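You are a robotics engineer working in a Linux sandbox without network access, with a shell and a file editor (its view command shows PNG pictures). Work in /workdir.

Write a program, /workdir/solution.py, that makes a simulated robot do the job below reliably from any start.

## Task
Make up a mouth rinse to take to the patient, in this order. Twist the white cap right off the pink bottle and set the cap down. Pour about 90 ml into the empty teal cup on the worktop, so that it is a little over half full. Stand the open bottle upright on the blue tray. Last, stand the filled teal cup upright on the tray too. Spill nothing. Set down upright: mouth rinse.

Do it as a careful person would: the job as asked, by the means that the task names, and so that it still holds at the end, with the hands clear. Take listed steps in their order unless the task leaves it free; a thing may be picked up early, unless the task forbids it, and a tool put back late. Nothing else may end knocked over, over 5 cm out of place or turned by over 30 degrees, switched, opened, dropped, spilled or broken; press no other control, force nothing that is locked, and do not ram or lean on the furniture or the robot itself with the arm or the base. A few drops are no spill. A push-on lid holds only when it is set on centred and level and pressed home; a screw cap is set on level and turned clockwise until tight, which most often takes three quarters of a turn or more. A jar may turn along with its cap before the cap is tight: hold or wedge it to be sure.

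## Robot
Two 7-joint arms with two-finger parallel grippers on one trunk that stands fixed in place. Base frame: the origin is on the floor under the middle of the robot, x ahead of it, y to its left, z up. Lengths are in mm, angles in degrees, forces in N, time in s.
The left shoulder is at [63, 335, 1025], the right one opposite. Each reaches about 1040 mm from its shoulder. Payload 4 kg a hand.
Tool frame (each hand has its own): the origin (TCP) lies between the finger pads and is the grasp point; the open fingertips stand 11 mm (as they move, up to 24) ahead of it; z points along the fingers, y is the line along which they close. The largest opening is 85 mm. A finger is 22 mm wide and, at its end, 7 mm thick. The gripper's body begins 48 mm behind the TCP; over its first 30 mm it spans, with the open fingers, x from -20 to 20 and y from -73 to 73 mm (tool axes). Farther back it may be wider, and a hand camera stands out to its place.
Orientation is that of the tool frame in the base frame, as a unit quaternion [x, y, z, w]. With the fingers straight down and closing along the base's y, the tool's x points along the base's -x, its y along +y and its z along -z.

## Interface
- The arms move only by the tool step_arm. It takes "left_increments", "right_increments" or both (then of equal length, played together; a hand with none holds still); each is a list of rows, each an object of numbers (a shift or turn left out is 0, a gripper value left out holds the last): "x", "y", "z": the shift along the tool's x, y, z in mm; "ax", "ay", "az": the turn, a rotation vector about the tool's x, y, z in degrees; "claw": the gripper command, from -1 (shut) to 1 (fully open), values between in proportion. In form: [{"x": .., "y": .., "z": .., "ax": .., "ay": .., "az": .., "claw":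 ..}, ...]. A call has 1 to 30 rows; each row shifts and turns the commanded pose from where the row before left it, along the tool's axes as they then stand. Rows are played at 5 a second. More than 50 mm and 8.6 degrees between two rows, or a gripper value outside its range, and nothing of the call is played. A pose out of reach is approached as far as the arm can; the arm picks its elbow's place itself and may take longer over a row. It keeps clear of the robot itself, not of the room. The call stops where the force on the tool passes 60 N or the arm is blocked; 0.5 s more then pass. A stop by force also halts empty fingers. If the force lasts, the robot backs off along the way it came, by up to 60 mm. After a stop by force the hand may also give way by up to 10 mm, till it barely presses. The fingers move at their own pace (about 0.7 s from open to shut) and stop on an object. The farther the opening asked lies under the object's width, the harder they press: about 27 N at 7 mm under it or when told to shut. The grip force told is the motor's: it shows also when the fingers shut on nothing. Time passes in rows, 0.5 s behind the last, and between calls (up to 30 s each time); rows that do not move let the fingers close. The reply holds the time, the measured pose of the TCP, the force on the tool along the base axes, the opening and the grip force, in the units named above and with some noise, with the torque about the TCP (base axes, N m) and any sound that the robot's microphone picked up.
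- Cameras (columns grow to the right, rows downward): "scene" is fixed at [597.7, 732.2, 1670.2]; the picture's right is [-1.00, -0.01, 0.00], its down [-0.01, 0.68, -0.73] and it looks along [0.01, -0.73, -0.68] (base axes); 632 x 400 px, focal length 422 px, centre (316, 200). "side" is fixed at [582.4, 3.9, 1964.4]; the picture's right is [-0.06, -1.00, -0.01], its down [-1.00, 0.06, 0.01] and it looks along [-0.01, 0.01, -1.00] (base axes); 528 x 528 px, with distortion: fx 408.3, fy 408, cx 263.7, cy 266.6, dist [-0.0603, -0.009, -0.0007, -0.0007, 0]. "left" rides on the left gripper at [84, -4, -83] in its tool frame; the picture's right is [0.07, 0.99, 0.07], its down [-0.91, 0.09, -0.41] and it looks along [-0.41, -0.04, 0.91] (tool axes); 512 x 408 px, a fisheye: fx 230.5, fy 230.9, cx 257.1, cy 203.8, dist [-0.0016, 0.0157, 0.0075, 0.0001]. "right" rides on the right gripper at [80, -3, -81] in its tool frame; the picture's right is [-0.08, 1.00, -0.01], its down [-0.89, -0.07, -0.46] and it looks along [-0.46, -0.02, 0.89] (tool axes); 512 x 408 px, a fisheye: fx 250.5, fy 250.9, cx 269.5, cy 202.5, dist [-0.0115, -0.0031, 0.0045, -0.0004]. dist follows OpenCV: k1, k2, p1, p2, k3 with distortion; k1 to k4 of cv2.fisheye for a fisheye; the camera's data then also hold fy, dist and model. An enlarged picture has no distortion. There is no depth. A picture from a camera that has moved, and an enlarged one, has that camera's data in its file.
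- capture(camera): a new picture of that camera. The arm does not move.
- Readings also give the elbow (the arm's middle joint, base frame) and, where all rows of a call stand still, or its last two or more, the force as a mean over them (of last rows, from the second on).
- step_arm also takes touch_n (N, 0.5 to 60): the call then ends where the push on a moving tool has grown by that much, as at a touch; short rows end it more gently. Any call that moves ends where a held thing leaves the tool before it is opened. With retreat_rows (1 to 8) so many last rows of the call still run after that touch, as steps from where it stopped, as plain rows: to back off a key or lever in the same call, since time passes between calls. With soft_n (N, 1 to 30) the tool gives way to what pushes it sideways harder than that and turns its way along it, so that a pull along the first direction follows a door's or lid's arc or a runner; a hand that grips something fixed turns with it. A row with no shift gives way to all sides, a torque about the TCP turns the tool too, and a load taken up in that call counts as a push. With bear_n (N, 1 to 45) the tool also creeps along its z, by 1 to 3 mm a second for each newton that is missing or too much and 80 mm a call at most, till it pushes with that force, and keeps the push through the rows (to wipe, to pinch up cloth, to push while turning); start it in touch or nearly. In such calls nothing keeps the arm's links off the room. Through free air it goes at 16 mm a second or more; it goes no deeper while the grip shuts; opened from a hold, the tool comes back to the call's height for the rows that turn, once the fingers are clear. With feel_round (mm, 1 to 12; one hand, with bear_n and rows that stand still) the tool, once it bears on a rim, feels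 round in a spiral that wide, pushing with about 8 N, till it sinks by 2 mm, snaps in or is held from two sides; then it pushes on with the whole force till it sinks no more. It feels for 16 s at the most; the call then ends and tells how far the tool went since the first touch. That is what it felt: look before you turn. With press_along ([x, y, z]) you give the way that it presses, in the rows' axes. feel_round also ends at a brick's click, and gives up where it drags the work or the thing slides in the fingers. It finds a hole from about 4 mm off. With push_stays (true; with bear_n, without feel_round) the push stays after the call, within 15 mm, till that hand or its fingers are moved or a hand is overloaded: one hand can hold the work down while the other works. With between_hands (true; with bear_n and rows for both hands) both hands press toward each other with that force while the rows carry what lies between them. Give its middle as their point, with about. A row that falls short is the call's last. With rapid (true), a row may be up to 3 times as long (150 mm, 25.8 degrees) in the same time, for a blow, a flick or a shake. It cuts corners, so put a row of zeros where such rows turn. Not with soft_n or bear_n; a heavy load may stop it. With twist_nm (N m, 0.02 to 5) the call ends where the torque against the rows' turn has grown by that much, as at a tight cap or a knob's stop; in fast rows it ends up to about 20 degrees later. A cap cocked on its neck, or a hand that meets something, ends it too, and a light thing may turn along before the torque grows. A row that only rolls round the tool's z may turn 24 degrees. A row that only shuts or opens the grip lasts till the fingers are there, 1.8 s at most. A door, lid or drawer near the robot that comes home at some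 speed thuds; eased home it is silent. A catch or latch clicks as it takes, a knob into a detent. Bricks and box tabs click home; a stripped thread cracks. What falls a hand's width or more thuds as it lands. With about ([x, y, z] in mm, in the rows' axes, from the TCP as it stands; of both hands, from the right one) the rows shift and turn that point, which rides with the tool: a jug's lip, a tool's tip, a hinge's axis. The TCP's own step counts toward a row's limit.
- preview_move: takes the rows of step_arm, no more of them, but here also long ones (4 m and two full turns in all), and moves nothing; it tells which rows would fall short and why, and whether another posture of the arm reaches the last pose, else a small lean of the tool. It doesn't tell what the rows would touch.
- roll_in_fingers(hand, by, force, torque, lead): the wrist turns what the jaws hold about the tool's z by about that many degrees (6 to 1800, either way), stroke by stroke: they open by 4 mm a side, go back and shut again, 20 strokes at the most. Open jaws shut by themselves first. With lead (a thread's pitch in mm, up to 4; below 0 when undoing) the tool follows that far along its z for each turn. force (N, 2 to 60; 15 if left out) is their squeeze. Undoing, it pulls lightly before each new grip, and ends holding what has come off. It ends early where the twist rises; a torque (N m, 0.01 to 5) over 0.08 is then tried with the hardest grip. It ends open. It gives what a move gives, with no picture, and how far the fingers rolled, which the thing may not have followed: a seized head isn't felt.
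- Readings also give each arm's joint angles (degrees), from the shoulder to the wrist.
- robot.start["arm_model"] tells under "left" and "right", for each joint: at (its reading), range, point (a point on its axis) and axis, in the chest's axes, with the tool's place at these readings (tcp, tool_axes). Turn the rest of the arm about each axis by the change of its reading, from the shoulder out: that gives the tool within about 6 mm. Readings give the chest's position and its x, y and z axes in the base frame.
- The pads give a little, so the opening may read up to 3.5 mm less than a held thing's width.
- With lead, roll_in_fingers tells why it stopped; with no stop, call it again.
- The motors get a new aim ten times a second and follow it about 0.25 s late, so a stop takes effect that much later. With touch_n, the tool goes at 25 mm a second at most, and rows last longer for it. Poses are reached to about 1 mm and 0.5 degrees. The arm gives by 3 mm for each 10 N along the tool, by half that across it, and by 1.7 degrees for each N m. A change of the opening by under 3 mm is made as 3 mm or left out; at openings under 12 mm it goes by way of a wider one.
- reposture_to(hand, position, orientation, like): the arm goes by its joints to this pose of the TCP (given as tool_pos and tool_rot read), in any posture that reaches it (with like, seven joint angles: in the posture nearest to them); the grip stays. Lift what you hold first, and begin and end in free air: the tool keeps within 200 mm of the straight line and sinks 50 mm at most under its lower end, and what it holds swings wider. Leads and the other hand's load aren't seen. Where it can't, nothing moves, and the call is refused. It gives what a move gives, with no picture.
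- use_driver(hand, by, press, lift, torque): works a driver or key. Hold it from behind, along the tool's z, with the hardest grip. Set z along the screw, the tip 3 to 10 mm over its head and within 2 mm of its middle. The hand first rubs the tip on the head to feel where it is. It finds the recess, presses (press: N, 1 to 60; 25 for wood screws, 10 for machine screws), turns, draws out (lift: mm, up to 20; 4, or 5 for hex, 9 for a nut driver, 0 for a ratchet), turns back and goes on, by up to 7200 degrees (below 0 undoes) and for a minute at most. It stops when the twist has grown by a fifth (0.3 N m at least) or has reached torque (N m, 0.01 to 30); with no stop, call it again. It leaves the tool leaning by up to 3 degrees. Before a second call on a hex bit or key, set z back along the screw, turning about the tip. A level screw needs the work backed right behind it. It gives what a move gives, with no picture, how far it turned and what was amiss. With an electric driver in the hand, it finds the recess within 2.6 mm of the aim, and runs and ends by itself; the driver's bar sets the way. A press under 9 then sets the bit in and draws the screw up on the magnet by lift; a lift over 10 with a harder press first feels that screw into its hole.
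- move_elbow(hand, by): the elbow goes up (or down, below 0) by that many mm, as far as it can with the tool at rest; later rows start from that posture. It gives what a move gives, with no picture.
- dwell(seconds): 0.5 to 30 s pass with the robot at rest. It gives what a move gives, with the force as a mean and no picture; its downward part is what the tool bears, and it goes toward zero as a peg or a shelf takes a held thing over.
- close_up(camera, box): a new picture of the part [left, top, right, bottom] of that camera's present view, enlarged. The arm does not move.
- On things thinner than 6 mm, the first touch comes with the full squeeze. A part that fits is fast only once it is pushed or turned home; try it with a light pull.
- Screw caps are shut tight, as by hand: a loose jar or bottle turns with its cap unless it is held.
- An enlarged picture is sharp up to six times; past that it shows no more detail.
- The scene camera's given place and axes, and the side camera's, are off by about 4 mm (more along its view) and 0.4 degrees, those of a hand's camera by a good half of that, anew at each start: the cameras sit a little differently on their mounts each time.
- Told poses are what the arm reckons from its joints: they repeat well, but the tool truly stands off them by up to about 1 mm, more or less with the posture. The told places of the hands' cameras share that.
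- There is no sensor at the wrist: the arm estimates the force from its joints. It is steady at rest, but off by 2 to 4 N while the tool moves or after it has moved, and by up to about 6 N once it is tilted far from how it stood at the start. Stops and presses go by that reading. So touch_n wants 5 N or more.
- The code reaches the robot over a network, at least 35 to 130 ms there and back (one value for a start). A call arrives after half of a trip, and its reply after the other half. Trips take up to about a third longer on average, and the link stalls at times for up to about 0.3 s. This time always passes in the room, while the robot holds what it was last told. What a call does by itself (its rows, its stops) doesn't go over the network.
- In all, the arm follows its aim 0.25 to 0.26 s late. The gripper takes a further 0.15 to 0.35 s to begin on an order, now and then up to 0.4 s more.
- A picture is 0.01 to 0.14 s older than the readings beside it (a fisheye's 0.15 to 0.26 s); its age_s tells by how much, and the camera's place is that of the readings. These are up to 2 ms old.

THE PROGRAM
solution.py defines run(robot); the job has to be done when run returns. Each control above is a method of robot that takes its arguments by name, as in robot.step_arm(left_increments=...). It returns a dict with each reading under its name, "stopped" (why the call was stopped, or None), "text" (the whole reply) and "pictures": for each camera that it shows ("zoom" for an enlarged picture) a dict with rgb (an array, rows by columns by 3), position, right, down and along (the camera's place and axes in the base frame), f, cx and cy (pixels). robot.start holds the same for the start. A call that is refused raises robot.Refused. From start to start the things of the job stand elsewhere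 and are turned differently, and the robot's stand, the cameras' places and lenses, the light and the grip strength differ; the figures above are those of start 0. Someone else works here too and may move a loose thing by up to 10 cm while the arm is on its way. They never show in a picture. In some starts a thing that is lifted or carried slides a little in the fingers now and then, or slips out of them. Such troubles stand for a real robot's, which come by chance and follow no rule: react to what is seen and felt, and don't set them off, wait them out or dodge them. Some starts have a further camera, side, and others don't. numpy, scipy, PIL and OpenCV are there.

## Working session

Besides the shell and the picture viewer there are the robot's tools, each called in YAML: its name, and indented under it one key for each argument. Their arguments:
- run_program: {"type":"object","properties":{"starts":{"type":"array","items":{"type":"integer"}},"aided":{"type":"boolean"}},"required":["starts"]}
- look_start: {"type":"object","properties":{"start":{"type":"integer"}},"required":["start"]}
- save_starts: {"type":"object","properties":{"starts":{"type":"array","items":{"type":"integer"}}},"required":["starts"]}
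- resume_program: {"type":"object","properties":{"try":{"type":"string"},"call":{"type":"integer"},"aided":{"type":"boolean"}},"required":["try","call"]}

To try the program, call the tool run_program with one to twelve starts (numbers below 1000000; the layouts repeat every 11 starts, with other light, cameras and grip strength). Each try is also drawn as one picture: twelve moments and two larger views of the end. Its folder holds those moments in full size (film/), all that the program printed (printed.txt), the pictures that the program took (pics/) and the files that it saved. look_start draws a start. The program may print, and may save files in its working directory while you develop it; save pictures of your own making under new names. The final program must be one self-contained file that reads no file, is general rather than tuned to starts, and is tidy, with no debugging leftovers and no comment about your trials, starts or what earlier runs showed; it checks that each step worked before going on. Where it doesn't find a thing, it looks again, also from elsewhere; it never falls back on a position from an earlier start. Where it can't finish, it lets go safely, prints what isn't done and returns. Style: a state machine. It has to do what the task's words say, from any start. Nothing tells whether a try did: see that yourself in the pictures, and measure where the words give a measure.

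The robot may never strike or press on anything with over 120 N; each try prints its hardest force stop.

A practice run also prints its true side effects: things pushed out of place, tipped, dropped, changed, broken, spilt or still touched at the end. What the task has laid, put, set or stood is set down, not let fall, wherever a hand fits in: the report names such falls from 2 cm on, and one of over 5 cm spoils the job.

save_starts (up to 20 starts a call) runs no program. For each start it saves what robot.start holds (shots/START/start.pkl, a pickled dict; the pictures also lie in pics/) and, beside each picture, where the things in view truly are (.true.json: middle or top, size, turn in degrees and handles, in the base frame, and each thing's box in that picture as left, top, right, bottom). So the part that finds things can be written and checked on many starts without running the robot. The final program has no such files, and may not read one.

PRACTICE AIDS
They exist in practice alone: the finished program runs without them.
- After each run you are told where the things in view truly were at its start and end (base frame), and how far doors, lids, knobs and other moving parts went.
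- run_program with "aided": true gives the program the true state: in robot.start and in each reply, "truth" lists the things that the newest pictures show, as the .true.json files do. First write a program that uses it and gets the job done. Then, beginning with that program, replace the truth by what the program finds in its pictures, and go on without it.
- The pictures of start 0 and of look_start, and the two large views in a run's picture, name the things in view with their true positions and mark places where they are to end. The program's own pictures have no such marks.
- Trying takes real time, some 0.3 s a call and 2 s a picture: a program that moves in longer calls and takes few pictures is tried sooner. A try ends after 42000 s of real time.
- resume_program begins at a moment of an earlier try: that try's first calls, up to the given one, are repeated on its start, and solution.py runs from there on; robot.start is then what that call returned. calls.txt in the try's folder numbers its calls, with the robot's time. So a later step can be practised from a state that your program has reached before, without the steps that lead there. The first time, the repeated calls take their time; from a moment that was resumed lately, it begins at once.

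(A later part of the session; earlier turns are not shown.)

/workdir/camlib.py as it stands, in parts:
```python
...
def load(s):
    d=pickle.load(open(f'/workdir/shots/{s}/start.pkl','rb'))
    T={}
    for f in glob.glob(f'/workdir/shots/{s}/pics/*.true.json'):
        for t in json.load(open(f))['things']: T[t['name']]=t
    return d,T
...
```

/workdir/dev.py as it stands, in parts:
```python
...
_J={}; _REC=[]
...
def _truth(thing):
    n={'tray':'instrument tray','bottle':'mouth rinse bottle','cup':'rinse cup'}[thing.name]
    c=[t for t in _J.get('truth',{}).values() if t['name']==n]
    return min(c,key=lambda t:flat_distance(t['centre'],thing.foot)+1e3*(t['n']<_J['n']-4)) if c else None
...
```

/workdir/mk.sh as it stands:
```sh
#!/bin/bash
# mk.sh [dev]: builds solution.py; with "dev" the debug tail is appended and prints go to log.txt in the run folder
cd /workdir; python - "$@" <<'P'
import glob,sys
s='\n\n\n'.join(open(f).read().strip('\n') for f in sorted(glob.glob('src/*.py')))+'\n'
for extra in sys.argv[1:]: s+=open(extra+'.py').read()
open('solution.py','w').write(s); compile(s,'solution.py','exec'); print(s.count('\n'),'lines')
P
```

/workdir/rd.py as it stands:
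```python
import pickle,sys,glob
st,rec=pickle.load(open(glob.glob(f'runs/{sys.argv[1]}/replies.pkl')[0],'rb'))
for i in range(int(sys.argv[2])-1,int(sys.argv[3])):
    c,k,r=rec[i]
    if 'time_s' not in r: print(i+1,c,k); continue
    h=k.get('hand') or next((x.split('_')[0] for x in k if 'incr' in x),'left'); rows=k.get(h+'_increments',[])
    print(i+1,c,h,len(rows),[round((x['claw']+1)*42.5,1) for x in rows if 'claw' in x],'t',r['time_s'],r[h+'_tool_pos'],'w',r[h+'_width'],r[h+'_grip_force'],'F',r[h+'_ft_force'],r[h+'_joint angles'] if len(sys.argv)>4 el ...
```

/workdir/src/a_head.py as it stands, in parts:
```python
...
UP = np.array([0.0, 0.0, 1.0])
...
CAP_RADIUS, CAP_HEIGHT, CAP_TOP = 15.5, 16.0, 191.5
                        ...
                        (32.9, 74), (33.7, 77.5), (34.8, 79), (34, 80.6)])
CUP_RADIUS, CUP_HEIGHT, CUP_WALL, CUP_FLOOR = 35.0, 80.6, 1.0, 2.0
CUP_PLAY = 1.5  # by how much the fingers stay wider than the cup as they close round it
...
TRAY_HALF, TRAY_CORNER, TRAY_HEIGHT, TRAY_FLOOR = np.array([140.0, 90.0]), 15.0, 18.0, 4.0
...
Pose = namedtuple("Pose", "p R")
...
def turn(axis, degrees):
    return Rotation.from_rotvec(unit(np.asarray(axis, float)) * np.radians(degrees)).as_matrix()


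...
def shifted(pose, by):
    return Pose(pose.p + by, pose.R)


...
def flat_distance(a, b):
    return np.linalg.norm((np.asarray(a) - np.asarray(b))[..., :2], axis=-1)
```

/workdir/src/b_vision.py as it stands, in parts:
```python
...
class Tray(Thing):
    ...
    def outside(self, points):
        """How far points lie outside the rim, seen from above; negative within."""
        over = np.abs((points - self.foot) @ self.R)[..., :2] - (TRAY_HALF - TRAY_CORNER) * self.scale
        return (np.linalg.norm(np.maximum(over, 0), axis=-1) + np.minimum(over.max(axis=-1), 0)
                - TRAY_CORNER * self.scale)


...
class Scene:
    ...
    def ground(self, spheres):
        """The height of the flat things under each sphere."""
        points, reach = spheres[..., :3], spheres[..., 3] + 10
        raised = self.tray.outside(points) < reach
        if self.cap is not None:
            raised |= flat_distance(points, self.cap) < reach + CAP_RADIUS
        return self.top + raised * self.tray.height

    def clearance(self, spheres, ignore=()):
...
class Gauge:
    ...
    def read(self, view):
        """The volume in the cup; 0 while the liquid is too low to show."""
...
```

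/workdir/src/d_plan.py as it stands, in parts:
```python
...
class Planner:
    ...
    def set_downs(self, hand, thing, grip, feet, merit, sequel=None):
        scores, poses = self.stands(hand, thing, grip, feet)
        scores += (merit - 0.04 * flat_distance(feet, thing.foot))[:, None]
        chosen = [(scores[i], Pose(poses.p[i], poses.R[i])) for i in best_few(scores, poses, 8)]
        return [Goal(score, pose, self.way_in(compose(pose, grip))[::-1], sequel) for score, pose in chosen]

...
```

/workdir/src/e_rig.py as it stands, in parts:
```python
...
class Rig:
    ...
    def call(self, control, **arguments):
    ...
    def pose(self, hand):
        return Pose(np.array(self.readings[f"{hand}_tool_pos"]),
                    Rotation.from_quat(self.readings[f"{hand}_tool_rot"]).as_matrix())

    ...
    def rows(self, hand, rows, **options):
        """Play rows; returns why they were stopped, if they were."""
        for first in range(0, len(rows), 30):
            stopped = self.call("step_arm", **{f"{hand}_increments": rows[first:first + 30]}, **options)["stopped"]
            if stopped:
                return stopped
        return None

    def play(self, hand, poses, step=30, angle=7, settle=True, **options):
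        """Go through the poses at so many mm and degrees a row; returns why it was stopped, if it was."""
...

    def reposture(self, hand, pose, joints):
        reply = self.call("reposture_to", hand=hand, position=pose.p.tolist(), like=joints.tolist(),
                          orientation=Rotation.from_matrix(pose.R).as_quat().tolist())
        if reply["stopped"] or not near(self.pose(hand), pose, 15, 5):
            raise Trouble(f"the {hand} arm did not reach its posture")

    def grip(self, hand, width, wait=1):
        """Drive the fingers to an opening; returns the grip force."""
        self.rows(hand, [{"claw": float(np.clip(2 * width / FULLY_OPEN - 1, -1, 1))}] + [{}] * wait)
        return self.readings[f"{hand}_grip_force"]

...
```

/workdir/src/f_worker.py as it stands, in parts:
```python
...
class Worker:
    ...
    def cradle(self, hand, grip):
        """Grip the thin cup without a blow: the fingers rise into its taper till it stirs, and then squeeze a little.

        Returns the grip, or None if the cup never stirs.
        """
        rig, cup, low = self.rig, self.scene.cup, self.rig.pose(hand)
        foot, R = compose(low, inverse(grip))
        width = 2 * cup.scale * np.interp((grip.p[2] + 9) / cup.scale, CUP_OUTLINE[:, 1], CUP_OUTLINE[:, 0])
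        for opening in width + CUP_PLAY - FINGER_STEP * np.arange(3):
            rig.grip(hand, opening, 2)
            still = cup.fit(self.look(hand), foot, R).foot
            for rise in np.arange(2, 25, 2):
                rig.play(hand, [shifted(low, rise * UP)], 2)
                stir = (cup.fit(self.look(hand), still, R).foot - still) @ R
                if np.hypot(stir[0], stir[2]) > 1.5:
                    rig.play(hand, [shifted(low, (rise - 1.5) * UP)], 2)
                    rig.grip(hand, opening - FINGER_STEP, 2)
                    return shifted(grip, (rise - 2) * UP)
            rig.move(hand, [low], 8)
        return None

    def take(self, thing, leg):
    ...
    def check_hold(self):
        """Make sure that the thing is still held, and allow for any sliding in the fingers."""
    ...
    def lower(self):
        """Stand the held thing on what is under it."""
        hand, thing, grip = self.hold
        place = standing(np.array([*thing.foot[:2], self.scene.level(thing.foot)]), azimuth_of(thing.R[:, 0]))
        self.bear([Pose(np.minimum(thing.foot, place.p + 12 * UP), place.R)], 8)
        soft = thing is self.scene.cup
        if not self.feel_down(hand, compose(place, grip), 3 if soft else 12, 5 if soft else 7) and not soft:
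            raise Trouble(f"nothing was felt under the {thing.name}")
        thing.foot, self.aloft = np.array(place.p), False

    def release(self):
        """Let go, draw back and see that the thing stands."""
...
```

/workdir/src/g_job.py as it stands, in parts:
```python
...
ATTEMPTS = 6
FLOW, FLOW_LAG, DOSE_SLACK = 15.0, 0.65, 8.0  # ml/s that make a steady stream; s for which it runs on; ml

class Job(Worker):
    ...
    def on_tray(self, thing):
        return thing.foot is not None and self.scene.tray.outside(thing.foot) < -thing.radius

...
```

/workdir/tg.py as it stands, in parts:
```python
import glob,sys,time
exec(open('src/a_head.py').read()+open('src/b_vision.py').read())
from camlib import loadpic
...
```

```bash
cd /workdir; cat runs/029*/log.txt | cut -c1-220
```

```text
[230.5 #200] == cup_to_tray
```

```bash
cd /workdir && python - <<'P'
p='src/b_vision.py'; s=open(p).read()
s=s.replace('''        raised = self.tray.outside(points) < reach
        if self.cap is not None:
            raised |= flat_distance(points, self.cap) < reach + CAP_RADIUS
        return self.top + raised * self.tray.height
''','''        outside = self.tray.outside(points)
        raised = np.abs(outside + 4) < reach + 4
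        if self.cap is not None:
            raised |= flat_distance(points, self.cap) < reach + CAP_RADIUS
        return self.top + self.tray.scale * np.where(raised, TRAY_HEIGHT, (outside < 0) * TRAY_FLOOR)
''')
open(p,'w').write(s)
P
./mk.sh dev res exp/x1
```

```text
1780 lines
```

resume_program:
  try: "012_start9"
  call: 200
  aided: true

```text
start 9: the program ran to its end; ended at 299 s after 53 calls; force stops 0; side effects: none; picture: runs/030_start9/film.png
truly, at the start (base frame, mm): mouth rinse bottle middle [756.0, -6.0, 954.0], turned -51.0 degrees; rinse cup middle [743.0, -335.0, 900.0], turned 34.0 degrees; instrument tray middle [777.0, 395.0, 869.0], turned -26.0 degrees; lid middle [756.0, -6.0, 1043.0], turned -51.0 degrees
truly, at the end (base frame, mm): mouth rinse bottle middle [827.0, 354.0, 958.0], turned -20.0 degrees; rinse cup middle [714.0, 408.0, 904.0], turned 63.0 degrees; instrument tray middle [777.0, 395.0, 869.0], turned -26.0 degrees; surgical motor test button middle [708.0, 670.0, 950.0], slid to -0.0 (shut 0.0, open 3.0); lid middle [631.0, -471.0, 868.0], turned 90.0 degrees
truly, parts that move: deep cabinet top drawer slides from 0 (shut) to 360 (open) mm: 0 at the start, 0 to 0 on the way, 0 at the end; exam trolley top drawer slides from 0 (shut) to 310 (open) mm: 0 at the start, 0 to 0 on the way, 0 at the end; exam trolley fourth drawer slides from 0 (shut) to 310 (open) mm: 0 at the start, 0 to 0 on the way, 0 at the end; surgical motor test button slides from 0 (shut) to 3 (open) mm: -0 at the start, -0 to -0 on the way, -0 at the end; exam trolley third drawer slides from 0 (shut) to 310 (open) mm: 0 at the start, 0 to 0 on the way, 0 at the end
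```

```bash
cd /workdir; cat runs/030*/log.txt | cut -c1-220
```

```text
[230.5 #200] == cup_to_tray
[230.5 #203]  leg cup left h28 (744,-334,887|-40) (716,408,887|-10) > (716,408,862|-10)
[252.6 #207]  loc cup [ 744.5 -334.5  857.4] s1.016 le:0.76  err [1.5 0.5] foot -2.6 top -0.6 tilt 0
[255.6 #209]  loc cup [ 744.5 -334.3  857.6] s1.016 le:0.87  err [1.5 0.7] foot -2.4 top -0.5 tilt 0
[258.2 #211]   seen [-8.9  0.8 28. ] p28.0 sh0.87 had [-10.    0.   28.4] p28.0 w 85.3 0.1  believed-true [2.1 1. ] z -2.8 tilt 0
[260.1 #213]    cr tcp 25.5 [ 744.5 -333.7  857.6] 0.84 0.6 [743.0, -335.0, 900.0] 0
[261.4 #215]    cr tcp 28.1 [ 744.7 -333.1  857.8] 0.85 0.0 [743.0, -335.0, 900.0] 0
[262.6 #217]    cr tcp 29.3 [ 744.6 -333.3  857.6] 0.82 0.0 [743.0, -335.0, 900.0] 0
[263.9 #219]    cr tcp 31.6 [ 744.6 -333.2  857.9] 0.89 0.1 [743.0, -335.0, 900.0] 0
[265.2 #221]    cr tcp 33.9 [ 744.6 -333.   857.6] 0.88 0.4 [743.0, -335.0, 900.0] 0
[266.3 #223]    cr tcp 35.5 [ 745.5 -332.8  857.7] 0.88 0.1 [744.0, -334.0, 900.0] 0
[267.6 #225]    cr tcp 38.1 [ 745.2 -332.5  858. ] 0.93 0.0 [744.0, -334.0, 900.0] 0
[268.8 #227]    cr tcp 39.3 [ 745.1 -332.8  857.7] 0.91 0.0 [744.0, -334.0, 900.0] 0
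[270.1 #229]    cr tcp 41.5 [ 745.6 -333.   857.6] 0.90 0.0 [744.0, -334.0, 900.0] 0
[271.4 #231]    cr tcp 43.7 [ 745.3 -332.2  858.3] 0.91 0.0 [744.0, -334.0, 900.0] 0
[272.7 #233]    cr tcp 45.7 [ 745.4 -332.9  857.8] 0.90 0.3 [744.0, -334.0, 900.0] 0
[273.8 #235]    cr tcp 46.1 [ 746.  -332.7  857.8] 0.91 0.9 [745.0, -334.0, 900.0] 0
[275.2 #237]    cr tcp 50.4 [ 747.4 -334.   857.1] 0.85 0.3 [743.0, -333.0, 902.0] 5
[279.7 #242]   seen [-9.6 -1.5 53. ] p28.0 sh0.76 had [-10.    0.   50.4] p28.0 w 53.6 7.1 ri:2.9/0.61  believed-true [ 1.5 -0.6] z -1.7 tilt 0
[289.9 #246]   seen [-9.5 -1.4 53.3] p28.0 sh0.78 had [-10.6  -0.   53.3] p28.0 w 53.6 7.0 ri:1.2/0.89  believed-true [ 3.  -0.4] z -4.7 tilt 0
[293.6 #250]   touch False dz -3.4 [1.9, -1.6, 1.4]
[299.0 #253]  loc cup [714.8 410.2 861.7] s1.015 le:0.76  err [0.8 2.2] foot -2.3 top -0.5 tilt 0
```

```bash
cd /workdir && python - <<'P'
p='src/f_worker.py'; s=open(p).read()
s=s.replace('''            for rise in np.arange(2, 25, 2):
                rig.play(hand, [shifted(low, rise * UP)], 2)
''','''            for _ in range(12):
                rig.nudge(hand, 2 * UP)
''').replace('''                    rig.play(hand, [shifted(low, (rise - 1.5) * UP)], 2)
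''','''                    rig.nudge(hand, -1.5 * UP)
''').replace("return shifted(grip, (rise - 2) * UP)","return shifted(grip, (rig.pose(hand).p - low.p) * UP)")
s=s.replace("3 if soft else 12","7 if soft else 12")
open(p,'w').write(s)
p='src/e_rig.py'; s=open(p).read()
s=s.replace('''    def reposture(self''','''    def nudge(self, hand, by):
        self.rows(hand, [dict(zip("xyz", map(float, by @ self.pose(hand).R))), {}])

    def reposture(self''')
open(p,'w').write(s)
P
grep -n "==" runs/012_start9/log.txt | head -12
cat > exp/x2.py <<'E'
RES=('012_start9',200)
def main(job,robot):
    cup=job.scene.cup; rig=job.rig
    for i in range(3):
        leg=job.planner.leg(cup,lambda hand,grip:job.planner.set_downs(hand,cup,grip,cup.foot[None],np.zeros(1)))
        job.take(cup,leg); h=leg.hand
        rig.nudge(h,4*UP); job.check_hold()
        def w(): return rig.call('dwell',seconds=10)[h+'_ft_force'][2]
        a=[w() for _ in range(4)]; t=_truth(cup); rig.grip(h,70,2); b=[w() for _ in range(3)]
        print(a,b,np.mean(b)-np.mean(a[1:]),t['foot_top_z'],t['tilt'])
        job.release()
    print(rig.readings['text'][:700])
E
./mk.sh dev res exp/x2
```

```text
1:[  0.0 #0] == survey
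5:[ 23.9 #26] == stand_bottle
14:[ 52.2 #51] == uncap
17:[ 98.8 #61] == lay_cap
19:[119.7 #69] == offer
23:[125.0 #79] == pour
29:[200.3 #179] == bottle_to_tray
35:[220.9 #195] == cup_to_tray
46:[262.9 #225] == cup_to_tray
53:[296.8 #254] == cup_to_tray
58:[322.3 #276] == cup_to_tray
63:[348.0 #298] == cup_to_tray
1787 lines
```

resume_program:
  try: "012_start9"
  call: 200
  aided: true

```text
start 9: the program ran to its end; ended at 574 s after 147 calls; force stops 0; side effects: none; picture: runs/031_start9/film.png
truly, at the start (base frame, mm): mouth rinse bottle middle [756.0, -6.0, 954.0], turned -51.0 degrees; rinse cup middle [743.0, -335.0, 900.0], turned 34.0 degrees; instrument tray middle [777.0, 395.0, 869.0], turned -26.0 degrees; lid middle [756.0, -6.0, 1043.0], turned -51.0 degrees
truly, at the end (base frame, mm): mouth rinse bottle middle [827.0, 354.0, 958.0], turned -20.0 degrees; rinse cup middle [731.0, -335.0, 900.0], turned 32.0 degrees; instrument tray middle [777.0, 395.0, 869.0], turned -26.0 degrees; lid middle [631.0, -471.0, 868.0], turned 90.0 degrees; rinse cup middle [920.0, -418.0, 900.0], turned -88.0 degrees
truly, parts that move: deep cabinet top drawer slides from 0 (shut) to 360 (open) mm: 0 at the start, 0 to 0 on the way, 0 at the end
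[-0.2, -0.4, -0.3, -0.3] [0.7, 0.6, 0.6] 0.9666666666666666 [861.0, 947.0] 3
[-0.5, -0.6, -0.5, -0.6] [0.5, 0.6, 0.6] 1.1333333333333335 [863.0, 944.0] 0
[0.1, 0.0, 0.0, -0.1] [0.8, 0.7, 0.8] 0.7999999999999999 [861.0, 947.0] 3
1.82 times; it has an f, cx and cy of its own
```

```bash
cd /workdir && cat > exp/x2.py <<'E'
RES=('012_start9',200)
def main(job,robot):
    cup=job.scene.cup; rig=job.rig
    for i in range(3):
        leg=job.planner.leg(cup,lambda hand,grip:job.planner.set_downs(hand,cup,grip,cup.foot[None],np.zeros(1)))
        job.take(cup,leg); h=leg.hand
        rig.nudge(h,8*UP); job.check_hold()
        def w(): return rig.call('dwell',seconds=2)[h+'_ft_force'][2]
        a=[w() for _ in range(14)]; t=_truth(cup); rig.grip(h,70,2); b=[w() for _ in range(12)]
        print('%.3f sd %.2f'%(np.mean(b)-np.mean(a[2:]),np.std(b)),t['foot_top_z'],t['tilt'],job.hold.grip.p.round(1))
        job.release()
E
./mk.sh dev res exp/x2
```

```text
1786 lines
```

resume_program:
  try: "012_start9"
  call: 200
  aided: true

```text
start 9: the program ran to its end; ended at 551 s after 199 calls; force stops 0; side effects: none; picture: runs/032_start9/film.png
truly, at the start (base frame, mm): mouth rinse bottle middle [756.0, -6.0, 954.0], turned -51.0 degrees; rinse cup middle [743.0, -335.0, 900.0], turned 34.0 degrees; instrument tray middle [777.0, 395.0, 869.0], turned -26.0 degrees; lid middle [756.0, -6.0, 1043.0], turned -51.0 degrees
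truly, at the end (base frame, mm): mouth rinse bottle middle [827.0, 354.0, 958.0], turned -20.0 degrees; rinse cup middle [732.0, -334.0, 900.0], turned 31.0 degrees; instrument tray middle [777.0, 395.0, 869.0], turned -26.0 degrees; lid middle [631.0, -471.0, 868.0], turned 90.0 degrees; rinse cup middle [920.0, -418.0, 900.0], turned -88.0 degrees
truly, parts that move: deep cabinet top drawer slides from 0 (shut) to 360 (open) mm: 0 at the start, 0 to 0 on the way, 0 at the end
0.700 sd 0.08 [864.0, 954.0] 6 [-9.7  0.  51.9]
2.717 sd 0.07 [868.0, 949.0] 0 [-11.2   0.   48.1]
0.775 sd 0.07 [867.0, 948.0] 0 [-11.5   0.   51.9]
```

```bash
cd /workdir && sed -i "s/'012_start9',200/'012_start9',26/" exp/x2.py && ./mk.sh dev res exp/x2
```

```text
1786 lines
```

resume_program:
  try: "012_start9"
  call: 26
  aided: true

```text
start 9: the program ran to its end; ended at 334 s after 198 calls; force stops 0; side effects: none; picture: runs/033_start9/film.png
truly, at the start (base frame, mm): mouth rinse bottle middle [756.0, -6.0, 954.0], turned -51.0 degrees; rinse cup middle [743.0, -335.0, 900.0], turned 34.0 degrees; instrument tray middle [777.0, 395.0, 869.0], turned -26.0 degrees; lid middle [756.0, -6.0, 1043.0], turned -51.0 degrees
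truly, at the end (base frame, mm): mouth rinse bottle middle [756.0, -6.0, 954.0], turned -51.0 degrees; rinse cup middle [740.0, -332.0, 900.0], turned 28.0 degrees; instrument tray middle [777.0, 395.0, 869.0], turned -26.0 degrees; lid middle [756.0, -6.0, 1043.0], turned -51.0 degrees; rinse cup middle [920.0, -418.0, 900.0], turned -88.0 degrees
truly, parts that move: surgical motor test button slides from 0 (shut) to 3 (open) mm: -0 at the start, -0 to -0 on the way, -0 at the end; deep cabinet top drawer slides from 0 (shut) to 360 (open) mm: 0 at the start, 0 to 0 on the way, 0 at the end
0.150 sd 0.08 [867.0, 948.0] 0 [-11.6  -0.   52.4]
-0.008 sd 0.07 [868.0, 950.0] 0 [-12.5  -0.   48.5]
0.083 sd 0.09 [867.0, 948.0] 0 [-11.5   0.   49.8]
```

```bash
cd /workdir && cat > exp/x3.py <<'E'
RES=('012_start9',200)
def main(job,robot):
    cup=job.scene.cup; rig=job.rig
    leg=job.planner.leg(cup,lambda hand,grip:job.planner.set_downs(hand,cup,grip,cup.foot[None],np.zeros(1)))
    job.take(cup,leg); h=leg.hand
    p=shifted(rig.pose(h),110*UP); rig.play(h,[p],10)
    rig.play(h,[Pose(p.p,turn(p.R[:,2]*(1,1,0),140)@p.R)],10,4); rig.call('dwell',seconds=6)
E
./mk.sh dev res exp/x3
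```

```text
1782 lines
```

resume_program:
  try: "012_start9"
  call: 200
  aided: true

```text
start 9: the program ran to its end; ended at 288 s after 37 calls; force stops 0; side effects: st rinse cup tipped; spilled 81 ml or g; st rinse cup is still touched; something was spilt; picture: runs/034_start9/film.png
truly, at the start (base frame, mm): mouth rinse bottle middle [756.0, -6.0, 954.0], turned -51.0 degrees; rinse cup middle [743.0, -335.0, 900.0], turned 34.0 degrees; instrument tray middle [777.0, 395.0, 869.0], turned -26.0 degrees; lid middle [756.0, -6.0, 1043.0], turned -51.0 degrees
truly, at the end (base frame, mm): mouth rinse bottle middle [827.0, 354.0, 958.0], turned -20.0 degrees; rinse cup middle [742.0, -331.0, 1030.0], turned -12.0 degrees; instrument tray middle [777.0, 395.0, 869.0], turned -26.0 degrees; lid middle [631.0, -471.0, 868.0], turned 90.0 degrees; rinse cup middle [920.0, -418.0, 900.0], turned -88.0 degrees; hypochlorite bottle middle [911.0, -706.0, 972.0], turned -172.0 degrees
truly, parts that move: deep cabinet top drawer slides from 0 (shut) to 360 (open) mm: 0 at the start, 0 to 0 on the way, 0 at the end
```

```bash
cd /workdir
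sed -n 1,34p runs/012_start9/log.txt | cut -c1-420; python - <<'P'
import json,glob,numpy as np
for s in range(0,40):
    out={}
    for f in glob.glob(f'/workdir/shots/{s}/**/*.true.json',recursive=True):
        d=json.load(open(f)); d=d['things'] if isinstance(d,dict) else d
        for t in d:
            if t['name'] in('rinse cup','mouth rinse bottle','instrument tray'): out[t['name'][:5],tuple(t['centre'])]=t['size']
    print(s,[(k[0],v[0],v[2]) for k,v in sorted(out.items())]) if s<16 else 0
P
```

```text
[  0.0 #0] == survey
[ 13.3 #12]  loc tray [774.9 391.5 860.8] s1.007 sc:0.97 si:0.99 le:0.99 ri:1.00  err [-2.1 -3.5] foot 0.8 top 0.9 tilt 0
[ 13.3 #16]  loc bottle [754.8  -6.6 858.6] s1.007 sc:0.86 si:0.64 le:0.88 ri:0.94  err [-1.2 -0.6] foot -1.4 top -0.2 tilt 0
[ 13.3 #20]  loc cup [ 741.8 -333.4  858.2] s1.013 sc:0.95 si:0.86 le:1.00 ri:0.85  err [-1.2  1.6] foot -1.8 top -0.2 tilt 0
[ 23.9 #26] == stand_bottle
[ 23.9 #29]  leg bottle left h80 (755,-5,872|-30) (630,-170,872|-40) > (630,-170,858|-40)
[ 36.9 #35]  loc bottle [756.   -5.2 858.3] s1.006 le:0.57  err [0.  0.8] foot -1.7 top -0.6 tilt 0
[ 39.4 #37]  loc bottle [756.3  -5.1 858.6] s1.005 le:0.89  err [0.3 0.9] foot -1.4 top -0.5 tilt 0
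[ 41.8 #39]   seen [-1.2 -0.8 81. ] p10.0 sh0.96 had [ 0.   0.  80.4] p10.0 w 85.3 0.2  believed-true [0.5 0.8] z -1.1 tilt 0
[ 43.7 #41]   seen [-2.2 -1.8 81.7] p10.0 sh0.94 had [ 0.   0.  80.4] p10.0 w 68.4 87.3  believed-true [-0.8  0.9] z -0.5 tilt 0
[ 45.0 #44]   seen [-2.  -1.9 81.6] p10.0 sh0.94 had [ 0.   0.  80.4] p10.0 w 68.4 86.3 ri:0.3/0.91  believed-true [-0.9  0.9] z 0.3 tilt 1
[ 48.5 #47]   seen [-2.4 -2.  81.5] p10.0 sh0.94 had [ 0.   0.  80.4] p10.0 w 68.4 87.1 ri:0.2/0.82  believed-true [-0.9  1. ] z 0.3 tilt 0
[ 52.2 #51]   touch True dz 1.5 [1.8, -1.5, 1.2]
[ 52.2 #51] == uncap
[ 90.6 #58] STOP roll_in_fingers it has come off its thread and is still held
[ 90.6 #58] roll ['fingers rolled: -350.0', 'strokes: 3', 'stopped: it has come off its thread and is still held'] [[1.3, -0.6, -2.8], [-0.7, 0.7, 2.1]]
[ 98.8 #61] == lay_cap
[106.3 #63]   touch True dz 0.6 [0.0, 1.0, 1.8]
[119.7 #69] == offer
[119.7 #71]  leg bottle left h80 (630,-170,873|-40) (824,-237,873|-40) > (824,-237,871|-40)
[121.6 #74]   seen [-2.3 -1.8 81.7] p10.0 sh0.96 had [ 0.   0.  80.4] p10.0 w 68.4 86.6 ri:0.2/0.85  believed-true [-1.   0.7] z 0.7 tilt 0
[125.0 #77]   seen [-2.  -1.5 81.4] p10.0 sh0.94 had [ 0.   0.  80.4] p10.0 w 68.4 86.3 ri:0.4/0.89  believed-true [-0.8  0.8] z -0.3 tilt 0
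[125.0 #79] == pour
[129.4 #82]  loc cup [ 743.4 -333.4  858.4] s1.014 ri:0.79  err [0.4 1.6] foot -1.6 top 0.1 tilt 0
[131.6 #87]  loc cup [ 744.4 -334.3  857.8] s1.016 sc:0.58 si:0.78 le:0.81 ri:0.83  err [1.4 0.7] foot -2.2 top -0.4 tilt 0
[131.6 #89]   seen [-1.7 -1.7 82.2] p10.0 sh0.94 had [ 0.   0.  80.4] p10.0 w 67.9 86.3 ri:0.3/0.88  believed-true [-0.9  0.7] z 0.1 tilt 0
[136.9 #92]   seen [-2.3 -1.7 82.2] p10.0 sh0.92 had [ 0.   0.  80.4] p10.0 w 67.9 86.4 sc:-0.2/1.00  believed-true [-1.9 -0.8] z 34.5 tilt 49
[188.2 #175]  pour 84.2:0 86.3:9 87.3:17 89.1:8 90.5:20 92.2:38 92.2:61 78.7:78 80.3:78 81.6:78 83.0:78 84.8:78 86.1:78 87.9:78 88.9:78 90.7:77 91.9:80 78.4:91
[200.3 #179] == bottle_to_tray
[200.3 #181]  leg bottle left h80 (825,-237,887|-39) (825,355,887|0) > (825,355,862|0)
[203.8 #184]   seen [-1.8 -1.6 82.5] p10.0 sh0.94 had [ 0.   0.  80.4] p10.0 w 67.9 85.0 ri:0.4/0.87  believed-true [-1.1  0.8] z 0.4 tilt 0
[212.1 #188]   seen [-2.3 -1.7 82.6] p10.0 sh0.96 had [ 0.   0.  80.4] p10.0 w 67.9 85.3 ri:1.3/0.86  believed-true [-1.  -0.1] z 0.2 tilt 0
[215.9 #192]   touch True dz 1.9 [2.2, -2.2, 1.5]
[220.9 #195]  loc bottle [828.6 356.3 861.8] s1.008 le:0.64  err [1.6 2.3] foot -2.2 top -0.7 tilt 0
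0 [('instr', 287.0, 18.0), ('mouth', 71.0, 193.0), ('rinse', 73.0, 83.0)]
1 [('instr', 287.0, 18.0), ('mouth', 71.0, 192.0), ('rinse', 73.0, 83.0)]
2 [('instr', 280.0, 18.0), ('mouth', 70.0, 188.0), ('rinse', 71.0, 81.0)]
3 [('instr', 275.0, 18.0), ('mouth', 68.0, 185.0), ('rinse', 70.0, 79.0)]
4 [('instr', 280.0, 18.0), ('mouth', 70.0, 188.0), ('rinse', 71.0, 81.0)]
5 [('instr', 280.0, 18.0), ('mouth', 70.0, 188.0), ('rinse', 71.0, 81.0)]
6 [('instr', 280.0, 18.0), ('mouth', 70.0, 188.0), ('rinse', 71.0, 81.0)]
7 [('instr', 273.0, 18.0), ('mouth', 68.0, 183.0), ('rinse', 69.0, 79.0)]
8 [('instr', 286.0, 18.0), ('mouth', 71.0, 192.0), ('rinse', 73.0, 83.0)]
9 [('instr', 280.0, 18.0), ('mouth', 70.0, 188.0), ('rinse', 71.0, 81.0)]
10 [('instr', 275.0, 18.0), ('mouth', 68.0, 185.0), ('rinse', 70.0, 79.0)]
11 [('instr', 287.0, 18.0), ('mouth', 71.0, 193.0), ('rinse', 73.0, 83.0)]
12 [('instr', 287.0, 18.0), ('mouth', 71.0, 192.0), ('rinse', 73.0, 83.0)]
13 [('instr', 280.0, 18.0), ('mouth', 70.0, 188.0), ('rinse', 71.0, 81.0)]
14 [('instr', 275.0, 18.0), ('mouth', 68.0, 185.0), ('rinse', 70.0, 79.0)]
15 [('instr', 280.0, 18.0), ('mouth', 70.0, 188.0), ('rinse', 71.0, 81.0)]
```

```bash
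cd /workdir && sed -i 's/CUP_RADIUS, CUP_HEIGHT, CUP_WALL, CUP_FLOOR = 35.0, 80.6, 1.0, 2.0/CUP_RADIUS, CUP_HEIGHT, CUP_WALL, CUP_FLOOR = 35.0, 80.6, 2.3, 2.0/' src/a_head.py && sed -i 's/FLOW, FLOW_LAG, DOSE_SLACK = 15.0, 0.65, 8.0/FLOW, FLOW_LAG, DOSE_SLACK = 15.0, 0.45, 7.0/' src/g_job.py && cat > dump.py <<'E'


def _dump(job):
    cup=job.scene.cup; rig=job.rig
    leg=job.planner.leg(cup,lambda hand,grip:job.planner.set_downs(hand,cup,grip,cup.foot[None],np.zeros(1)))
    job.take(cup,leg); h=leg.hand
    p=shifted(rig.pose(h),270*UP); rig.play(h,[p],15)
    rig.play(h,[Pose(p.p,turn(p.R[:,2]*(1,1,0),140)@p.R)],10,5); rig.call('dwell',seconds=4)
_run=run
def run(robot):
    _run(robot)
    if _J['j'].on_tray(_J['j'].scene.cup):
        try: _dump(_J['j'])
        except Exception as e: print('dump failed',e)
E
./mk.sh dev dump
```

```text
1775 lines
```

run_program:
  starts: [0,1,2,3]
  aided: true

```text
start 0: the program ran to its end; ended at 289 s after 263 calls; force stops 0; side effects: st rinse cup is still touched; picture: runs/035_start0/film.png
truly, at the start (base frame, mm): mouth rinse bottle middle [904.0, -62.0, 979.0], turned -151.0 degrees; rinse cup middle [768.0, -129.0, 924.0], turned -26.0 degrees; instrument tray middle [794.0, 177.0, 892.0], turned -131.0 degrees
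truly, at the end (base frame, mm): mouth rinse bottle middle [849.0, 213.0, 983.0], turned -108.0 degrees; rinse cup middle [762.0, 122.0, 928.0], turned -14.0 degrees; instrument tray middle [794.0, 177.0, 892.0], turned -131.0 degrees; exam trolley top drawer middle [762.0, 351.0, 709.0], slid to 0.0 (shut 0.0, open 318.0)
truly, parts that move: surgical motor test button slides from 0 (shut) to 3 (open) mm: -0 at the start, -0 to -0 on the way, -0 at the end; exam trolley top drawer slides from 0 (shut) to 318 (open) mm: 0 at the start, 0 to 0 on the way, 0 at the end; deep cabinet top drawer slides from 0 (shut) to 369 (open) mm: 0 at the start, 0 to 0 on the way, 0 at the end
Done, with 89 ml in the cup.
dump failed the fingers did not close on the cup

start 1: the program ran to its end; ended at 337 s after 277 calls; force stops 0; side effects: st rinse cup tipped; st rinse cup is still touched; picture: runs/035_start1/film.png
truly, at the start (base frame, mm): mouth rinse bottle middle [790.0, 0.0, 976.0], turned 158.0 degrees; rinse cup middle [711.0, -289.0, 921.0], turned -101.0 degrees; instrument tray middle [620.0, 266.0, 889.0], turned -88.0 degrees
truly, at the end (base frame, mm): mouth rinse bottle middle [636.0, 332.0, 980.0], turned 164.0 degrees; rinse cup middle [608.0, 199.0, 1189.0], turned 155.0 degrees; instrument tray middle [620.0, 266.0, 889.0], turned -88.0 degrees
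truly, parts that move: surgical motor test button slides from 0 (shut) to 3 (open) mm: -0 at the start, -0 to -0 on the way, -0 at the end; deep cabinet top drawer slides from 0 (shut) to 368 (open) mm: 0 at the start, 0 to 0 on the way, 0 at the end; exam trolley top drawer slides from 0 (shut) to 317 (open) mm: 0 at the start, 0 to 0 on the way, 0 at the end; exam trolley fourth drawer slides from 0 (shut) to 317 (open) mm: 0 at the start, 0 to 0 on the way, 0 at the end
Done, with 93 ml in the cup.

start 2: the program ran to its end; ended at 342 s after 291 calls; force stops 0; side effects: st rinse cup tipped; st rinse cup is still touched; picture: runs/035_start2/film.png
truly, at the start (base frame, mm): mouth rinse bottle middle [834.0, -225.0, 944.0], turned 22.0 degrees; rinse cup middle [603.0, -11.0, 891.0], turned -23.0 degrees; instrument tray middle [844.0, 337.0, 859.0], turned -133.0 degrees
truly, at the end (base frame, mm): mouth rinse bottle middle [890.0, 370.0, 948.0], turned 45.0 degrees; rinse cup middle [800.0, 293.0, 1179.0], turned 103.0 degrees; instrument tray middle [844.0, 337.0, 859.0], turned -133.0 degrees; surgical motor test button middle [791.0, 606.0, 941.0], slid to -0.0 (shut 0.0, open 3.0)
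truly, parts that move: surgical motor test button slides from 0 (shut) to 3 (open) mm: -0 at the start, -0 to -0 on the way, -0 at the end; deep cabinet top drawer slides from 0 (shut) to 360 (open) mm: 0 at the start, 0 to 0 on the way, 0 at the end; exam trolley top drawer slides from 0 (shut) to 310 (open) mm: 0 at the start, 0 to 0 on the way, 0 at the end; exam trolley fourth drawer slides from 0 (shut) to 310 (open) mm: 0 at the start, 0 to 0 on the way, 0 at the end; exam trolley third drawer slides from 0 (shut) to 310 (open) mm: 0 at the start, 0 to 0 on the way, 0 at the end
Done, with 98 ml in the cup.

start 3: the program ran to its end; ended at 335 s after 279 calls; force stops 0; side effects: st rinse cup tipped; st rinse cup is still touched; picture: runs/035_start3/film.png
truly, at the start (base frame, mm): mouth rinse bottle middle [661.0, -2.0, 935.0], turned 46.0 degrees; rinse cup middle [743.0, -354.0, 882.0], turned 27.0 degrees; instrument tray middle [775.0, 349.0, 851.0], turned -126.0 degrees; lid middle [661.0, -2.0, 1023.0], turned 116.0 degrees
truly, at the end (base frame, mm): mouth rinse bottle middle [818.0, 389.0, 939.0], turned 116.0 degrees; rinse cup middle [721.0, 307.0, 1143.0], turned -75.0 degrees; instrument tray middle [775.0, 349.0, 851.0], turned -126.0 degrees; surgical motor test button middle [738.0, 604.0, 931.0], slid to -0.0 (shut 0.0, open 3.0)
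truly, parts that move: surgical motor test button slides from 0 (shut) to 3 (open) mm: -0 at the start, -0 to -0 on the way, -0 at the end; exam trolley top drawer slides from 0 (shut) to 305 (open) mm: 0 at the start, 0 to 0 on the way, 0 at the end; deep cabinet top drawer slides from 0 (shut) to 354 (open) mm: 0 at the start, 0 to 0 on the way, 0 at the end; corner cupboard door turns from 0 (shut) to 92 (open) degrees: 0 at the start, 0 to 0 on the way, 0 at the end; exam trolley fourth drawer slides from 0 (shut) to 305 (open) mm: 0 at the start, 0 to 0 on the way, 0 at the end; exam trolley third drawer slides from 0 (shut) to 305 (open) mm: 0 at the start, 0 to 0 on the way, 0 at the end
Done, with 88 ml in the cup.
```

```bash
cd /workdir; for s in 0 1 2 3; do echo "--- $s"; grep -E "==|pour |STOP|SOUND|end cpu|touch" runs/035_start$s/log.txt | cut -c1-200 | awk '/==/{printf "%s ",$NF; next} {print}'; done; sed -n '/cup_to_tray/,$p' runs/035_start0/log.txt | cut -c1-200
```

```text
--- 0
survey stand_bottle [ 65.1 #54]   touch True dz 2.3 [1.2, -0.3, 1.7]
uncap [102.2 #61] STOP roll_in_fingers it has come off its thread and is still held
lay_cap [117.5 #67]   touch True dz 3.0 [1.0, -1.2, 0.5]
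offer pour [183.4 #164]  pour 86.2:0 87.1:13 89.3:10 90.2:23 91.7:37 92.3:54 92.8:69 79.2:89
bottle_to_tray [205.6 #181]   touch True dz 0.2 [-0.5, 0.2, 0.5]
cup_to_tray [251.5 #228]   touch False dz -2.4 [1.2, 0.0, 3.7]
inspect [264.5 #235] end cpu 16
[289.1 #263] STOP step_arm stopped in row 3 (right hand): the held thing left the tool; the commanded pose is now the measured one
--- 1
survey stand_bottle [ 54.9 #50]   touch True dz 0.2 [5.6, 2.6, -4.6]
uncap [ 92.6 #57] STOP roll_in_fingers it has come off its thread and is still held
lay_cap [109.4 #63]   touch True dz 2.6 [-0.2, -0.7, -0.7]
offer pour [181.1 #159]  pour 87.1:0 89.0:18 90.5:24 91.5:47 92.4:60 93.1:82 79.0:93
bottle_to_tray [209.8 #176]   touch True dz 1.1 [6.4, 3.1, -3.7]
cup_to_tray [279.1 #241]   touch True dz -2.9 [-0.7, -1.4, -1.2]
inspect [294.3 #248] end cpu 13
[332.3 #276] STOP step_arm stopped in row 26 (right hand): the held thing left the tool; the commanded pose is now the measured one
--- 2
survey stand_bottle [ 59.6 #50]   touch True dz 0.3 [-2.2, 0.0, -0.4]
uncap [ 97.2 #57] STOP roll_in_fingers it has come off its thread and is still held
lay_cap [112.9 #63]   touch True dz 4.1 [0.4, 0.0, 1.0]
offer pour [203.2 #180]  pour 87.9:0 88.8:8 90.2:24 91.9:41 91.9:69 78.3:83 79.3:83 81.2:83 82.7:83 84.2:83 85.3:83 87.2:83 88.7:83 89.8:83 91.7:83 92.9:92 79.4:98
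bottle_to_tray [229.1 #196]   touch True dz 0.1 [-1.4, -0.1, 1.4]
cup_to_tray [285.2 #245]   touch True dz 0.4 [-1.7, -3.7, 1.0]
inspect [296.0 #252] end cpu 15
--- 3
survey stand_bottle [ 53.5 #50]   touch True dz 0.6 [-3.3, 0.8, -1.7]
uncap [ 91.1 #57] STOP roll_in_fingers it has come off its thread and is still held
lay_cap [109.2 #63]   touch True dz 3.8 [-0.4, -2.5, 3.2]
offer pour [178.5 #156]  pour 87.5:0 88.8:24 90.2:19 91.3:40 92.8:56 93.0:74 79.6:88
bottle_to_tray [207.8 #173]   touch True dz -0.9 [0.2, -2.1, -2.6]
cup_to_tray [261.9 #222]   touch True dz -2.1 [-2.3, 0.4, -1.1]
inspect [276.3 #229] end cpu 12
[210.5 #184] == cup_to_tray
[210.5 #188]  leg cup right h29 (767,-127,911|20) (764,121,911|30) > (764,121,886|30)
[225.1 #194]  loc cup [ 767.4 -128.1  881.7] s1.040 ri:0.78  err [-0.6  0.9] foot -0.3 top 0.5 tilt 0
[228.0 #196]  loc cup [ 767.5 -128.1  881.6] s1.040 ri:0.84  err [-0.5  0.9] foot -0.4 top 0.4 tilt 0
[230.4 #198]   seen [-8.5 -0.2 28.6] p28.0 sh0.87 had [-10.    0.   29.1] p28.0 w 85.0 0.1  believed-true [-0.   0.9] z -0.7 tilt 0
[244.2 #221]   seen [-10.9  -0.2  43.7] p28.0 sh0.71 had [-10.    0.   43.6] p28.0 w 55.8 4.2 le:1.3/0.94  believed-true [-0.3  0.7] z -1.6 tilt 1
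[247.9 #224]   seen [-10.4   0.7  43.4] p28.0 sh0.73 had [-12.3  -0.   44.1] p28.0 w 55.8 4.5 le:0.8/0.88  believed-true [1.3 1.6] z -2.7 tilt 1
[251.5 #228]   touch False dz -2.4 [1.2, 0.0, 3.7]
[257.6 #231]  loc cup [761.  121.6 885.7] s1.040 ri:0.81  err [-1.   1.6] foot -1.3 top 0.6 tilt 0
[257.6 #231] == inspect
[264.5 #234]  loc bottle [849.2 213.1 885.8] s1.031 sc:0.63  err [0.2 0.1] foot -1.2 top 0.6 tilt 0
[264.5 #235]  loc cup [761.  121.4 885.7] s1.041 sc:0.86  err [-1.   1.4] foot -1.3 top 0.6 tilt 0
[264.5 #235] end cpu 16
[271.1 #239]  loc cup [761.  121.2 885.7] s1.041 ri:0.81  err [-1.   1.2] foot -1.3 top 0.6 tilt 0
[273.7 #241]  loc cup [760.9 120.8 885.3] s1.042 ri:0.87  err [-1.1  0.8] foot -1.7 top 0.2 tilt 0
[276.2 #243]   seen [-9.8  0.5 28.1] p28.0 sh0.94 had [-10.    0.   29.1] p28.0 w 85.0 0.1  believed-true [-1.3  1.2] z -2.1 tilt 0
[289.1 #263] STOP step_arm stopped in row 3 (right hand): the held thing left the tool; the commanded pose is now the measured one
```

View /workdir/runs/035_start2/film.png

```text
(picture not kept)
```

```bash
cd /workdir && python rd.py 035_start0 255 263 | cut -c1-150; python rd.py 035_start0 215 229 | cut -c1-130; for s in 1 2 3; do sed -n '/cup_to_tray/,/inspect/p' runs/035_start$s/log.txt | grep -E "seen|leg" | cut -c1-200; done; python rd.py 035_start1 190 236 | grep step_arm | cut -c1-100
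```

```text
215 step_arm right 2 [] t 240.3 [758.2, -131.8, 926.4] w 57.7 0.5 F [3.4, -0.8, -2.0]  
216 capture {'camera': 'right'}
217 step_arm right 2 [] t 241.3 [758.3, -131.7, 925.3] w 57.7 0.3 F [3.1, -0.7, -1.7]  
218 step_arm right 3 [54.3] t 242.6 [758.3, -131.7, 925.0] w 55.8 4.7 F [3.0, -0.8, -0.9]  
219 step_arm right 5 [] t 244.2 [758.3, -131.7, 955.0] w 55.8 4.2 F [2.6, -0.4, -4.6]  
220 close_up {'camera': 'left', 'box': [398, 62, 449, 113]}
221 capture {'camera': 'right'}
222 step_arm right 15 [] t 247.9 [752.6, 115.4, 955.4] w 55.8 4.5 F [3.5, -0.3, -1.5]  
223 close_up {'camera': 'left', 'box': [320, 55, 384, 119]}
224 capture {'camera': 'right'}
225 close_up {'camera': 'scene', 'box': [103, 157, 356, 400]}
226 close_up {'camera': 'scene', 'box': [86, 166, 297, 377]}
227 step_arm right 3 [] t 249.3 [752.7, 114.7, 941.2] w 55.8 4.7 F [1.7, 0.5, -1.2]  
228 step_arm right 8 [] t 251.5 [752.9, 115.8, 927.5] w 55.8 4.8 F [1.2, 0.0, 3.7]  
229 step_arm right 3 [85.0] t 254.1 [752.9, 115.7, 927.5] w 85.0 0.1 F [1.1, -0.8, -0.7]  
[215.6 #182]  leg cup right h29 (712,-289,906|10) (606,205,906|20) > (606,205,881|20)
[239.9 #192]   seen [-7.6 -0.2 27.9] p28.0 sh0.83 had [-10.    0.   29.2] p28.0 w 85.2 0.1  believed-true [ 1.2 -0.4] z -2.9 tilt 0
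[268.0 #234]   seen [-6.   0.3 36.7] p28.0 sh0.76 had [-10.    0.   36.2] p28.0 w 52.5 3.1 le:1.0/0.92  believed-true [5.3 0.8] z -2.1 tilt 0
[274.9 #237]   seen [-6.   0.9 36.5] p28.0 sh0.75 had [-8.4  0.  38. ] p28.0 w 52.5 2.9 le:0.3/0.70  believed-true [3.3 1.6] z -4.5 tilt 1
[234.9 #203]  leg cup right h28 (604,-12,877|40) (803,292,877|40) > (803,292,852|40)
[259.5 #213]   seen [-8.2  0.2 29.1] p28.0 sh0.92 had [-10.    0.   28.4] p28.0 w 85.2 0.1  believed-true [1.3 0.1] z -1.9 tilt 0
[275.9 #238]   seen [-9.9  0.6 47.4] p28.0 sh0.87 had [-10.    0.   45.5] p28.0 w 54.5 5.0 le:-0.3/0.83  believed-true [0.9 0.4] z -1.8 tilt 1
[281.2 #241]   seen [-11.3   0.2  48.4] p28.0 sh0.93 had [-11.7   0.   46.7] p28.0 w 54.0 3.4 sc:-1.6/0.76  believed-true [1.1 1.5] z -1.6 tilt 2
[213.1 #179]  leg cup left h28 (745,-353,869|-40) (726,311,869|-10) > (726,311,844|-10)
[229.6 #187]   seen [-9.3  0.3 28.7] p28.0 sh0.91 had [-10.   0.  28.] p28.0 w 85.2 0.0  believed-true [1.4 0.7] z -2.0 tilt 0
[248.2 #214]   seen [-11.1  -0.5  50.7] p28.0 sh0.71 had [-10.    0.   47.7] p28.0 w 52.8 8.1 ri:1.7/0.67  believed-true [ 0.5 -0.1] z -2.4 tilt 1
[257.4 #218]   seen [-11.4  -0.5  51.3] p28.0 sh0.76 had [-11.8  -0.   50. ] p28.0 w 52.8 8.4 ri:-0.1/0.97  believed-true [2.  0.5] z -4.1 tilt 0
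191 step_arm right 9 [] t 239.9 [702.3, -291.2, 906.3] w 85.2 0.1 F [-1.2, -0.2, -1.3]  
193 step_arm right 3 [57.4] t 241.9 [702.1, -291.3, 906.3] w 57.2 0.1 F [-1.2, -0.1, -1.3]  
195 step_arm right 2 [] t 243.1 [702.4, -291.1, 908.4] w 57.2 0.0 F [-1.3, -0.3, -1.3]  
197 step_arm right 2 [] t 244.2 [702.3, -291.3, 910.5] w 57.2 0.2 F [-1.1, -0.7, -2.8]  
199 step_arm right 2 [] t 245.4 [702.2, -291.2, 912.6] w 57.2 0.0 F [-1.7, 0.6, -2.2]  
201 step_arm right 2 [] t 246.6 [702.2, -291.2, 914.7] w 57.2 0.0 F [-1.7, 0.2, -2.3]  
203 step_arm right 2 [] t 247.7 [702.1, -291.0, 916.5] w 57.2 0.0 F [-0.8, -0.3, -2.3]  
205 step_arm right 2 [] t 248.9 [702.2, -291.1, 918.5] w 57.2 0.0 F [-0.9, 0.3, -2.8]  
207 step_arm right 2 [] t 250.0 [702.5, -291.9, 921.1] w 57.2 0.5 F [-1.5, 0.5, -2.9]  
209 step_arm right 2 [] t 251.3 [702.5, -291.7, 923.1] w 57.2 0.2 F [-0.7, -0.2, -3.0]  
211 step_arm right 2 [] t 252.4 [702.4, -291.8, 924.0] w 57.2 0.2 F [0.0, 0.0, -3.2]  
213 step_arm right 2 [] t 253.6 [702.2, -291.8, 926.6] w 57.2 0.1 F [-0.4, 0.1, -3.1]  
215 step_arm right 2 [] t 254.7 [703.4, -291.3, 928.4] w 57.5 0.7 F [0.0, -0.8, -3.3]  
217 step_arm right 2 [] t 255.9 [703.1, -291.4, 930.4] w 57.5 1.1 F [-0.4, -0.4, -3.1]  
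219 step_arm right 5 [] t 257.6 [702.3, -290.7, 906.6] w 57.2 0.0 F [-0.9, -0.1, -0.7]  
220 step_arm right 3 [54.3] t 258.9 [702.4, -290.9, 906.8] w 54.5 0.3 F [-0.5, -0.4, -0.6]  
222 step_arm right 2 [] t 260.0 [702.2, -290.6, 908.9] w 54.5 0.1 F [0.0, -0.3, -2.2]  
224 step_arm right 2 [] t 261.2 [702.6, -291.0, 911.1] w 54.5 0.0 F [0.4, -0.5, -2.1]  
226 step_arm right 2 [] t 262.4 [702.2, -290.6, 912.6] w 54.5 0.2 F [-0.2, -0.1, -3.1]  
228 step_arm right 2 [] t 263.8 [702.7, -291.0, 914.6] w 54.5 0.2 F [-0.6, 0.4, -3.9]  
230 step_arm right 2 [] t 264.9 [702.5, -290.9, 913.1] w 54.5 0.4 F [-0.8, 0.7, -4.1]  
231 step_arm right 3 [51.3] t 266.4 [702.5, -290.9, 913.3] w 52.5 3.0 F [-0.9, 0.7, -3.3]  
232 step_arm right 5 [] t 268.0 [701.5, -291.9, 942.0] w 52.5 3.1 F [-0.7, -0.7, -3.4]  
235 step_arm right 30 [] t 274.9 [599.4, 202.8, 945.5] w 52.5 2.9 F [-0.2, -0.5, -2.6]  Traceback (most recent call last):
  File "/workdir/rd.py", line 4, in <module>
    c,k,r=rec[i]
          ~~~^^^
IndexError: list index out of range
```

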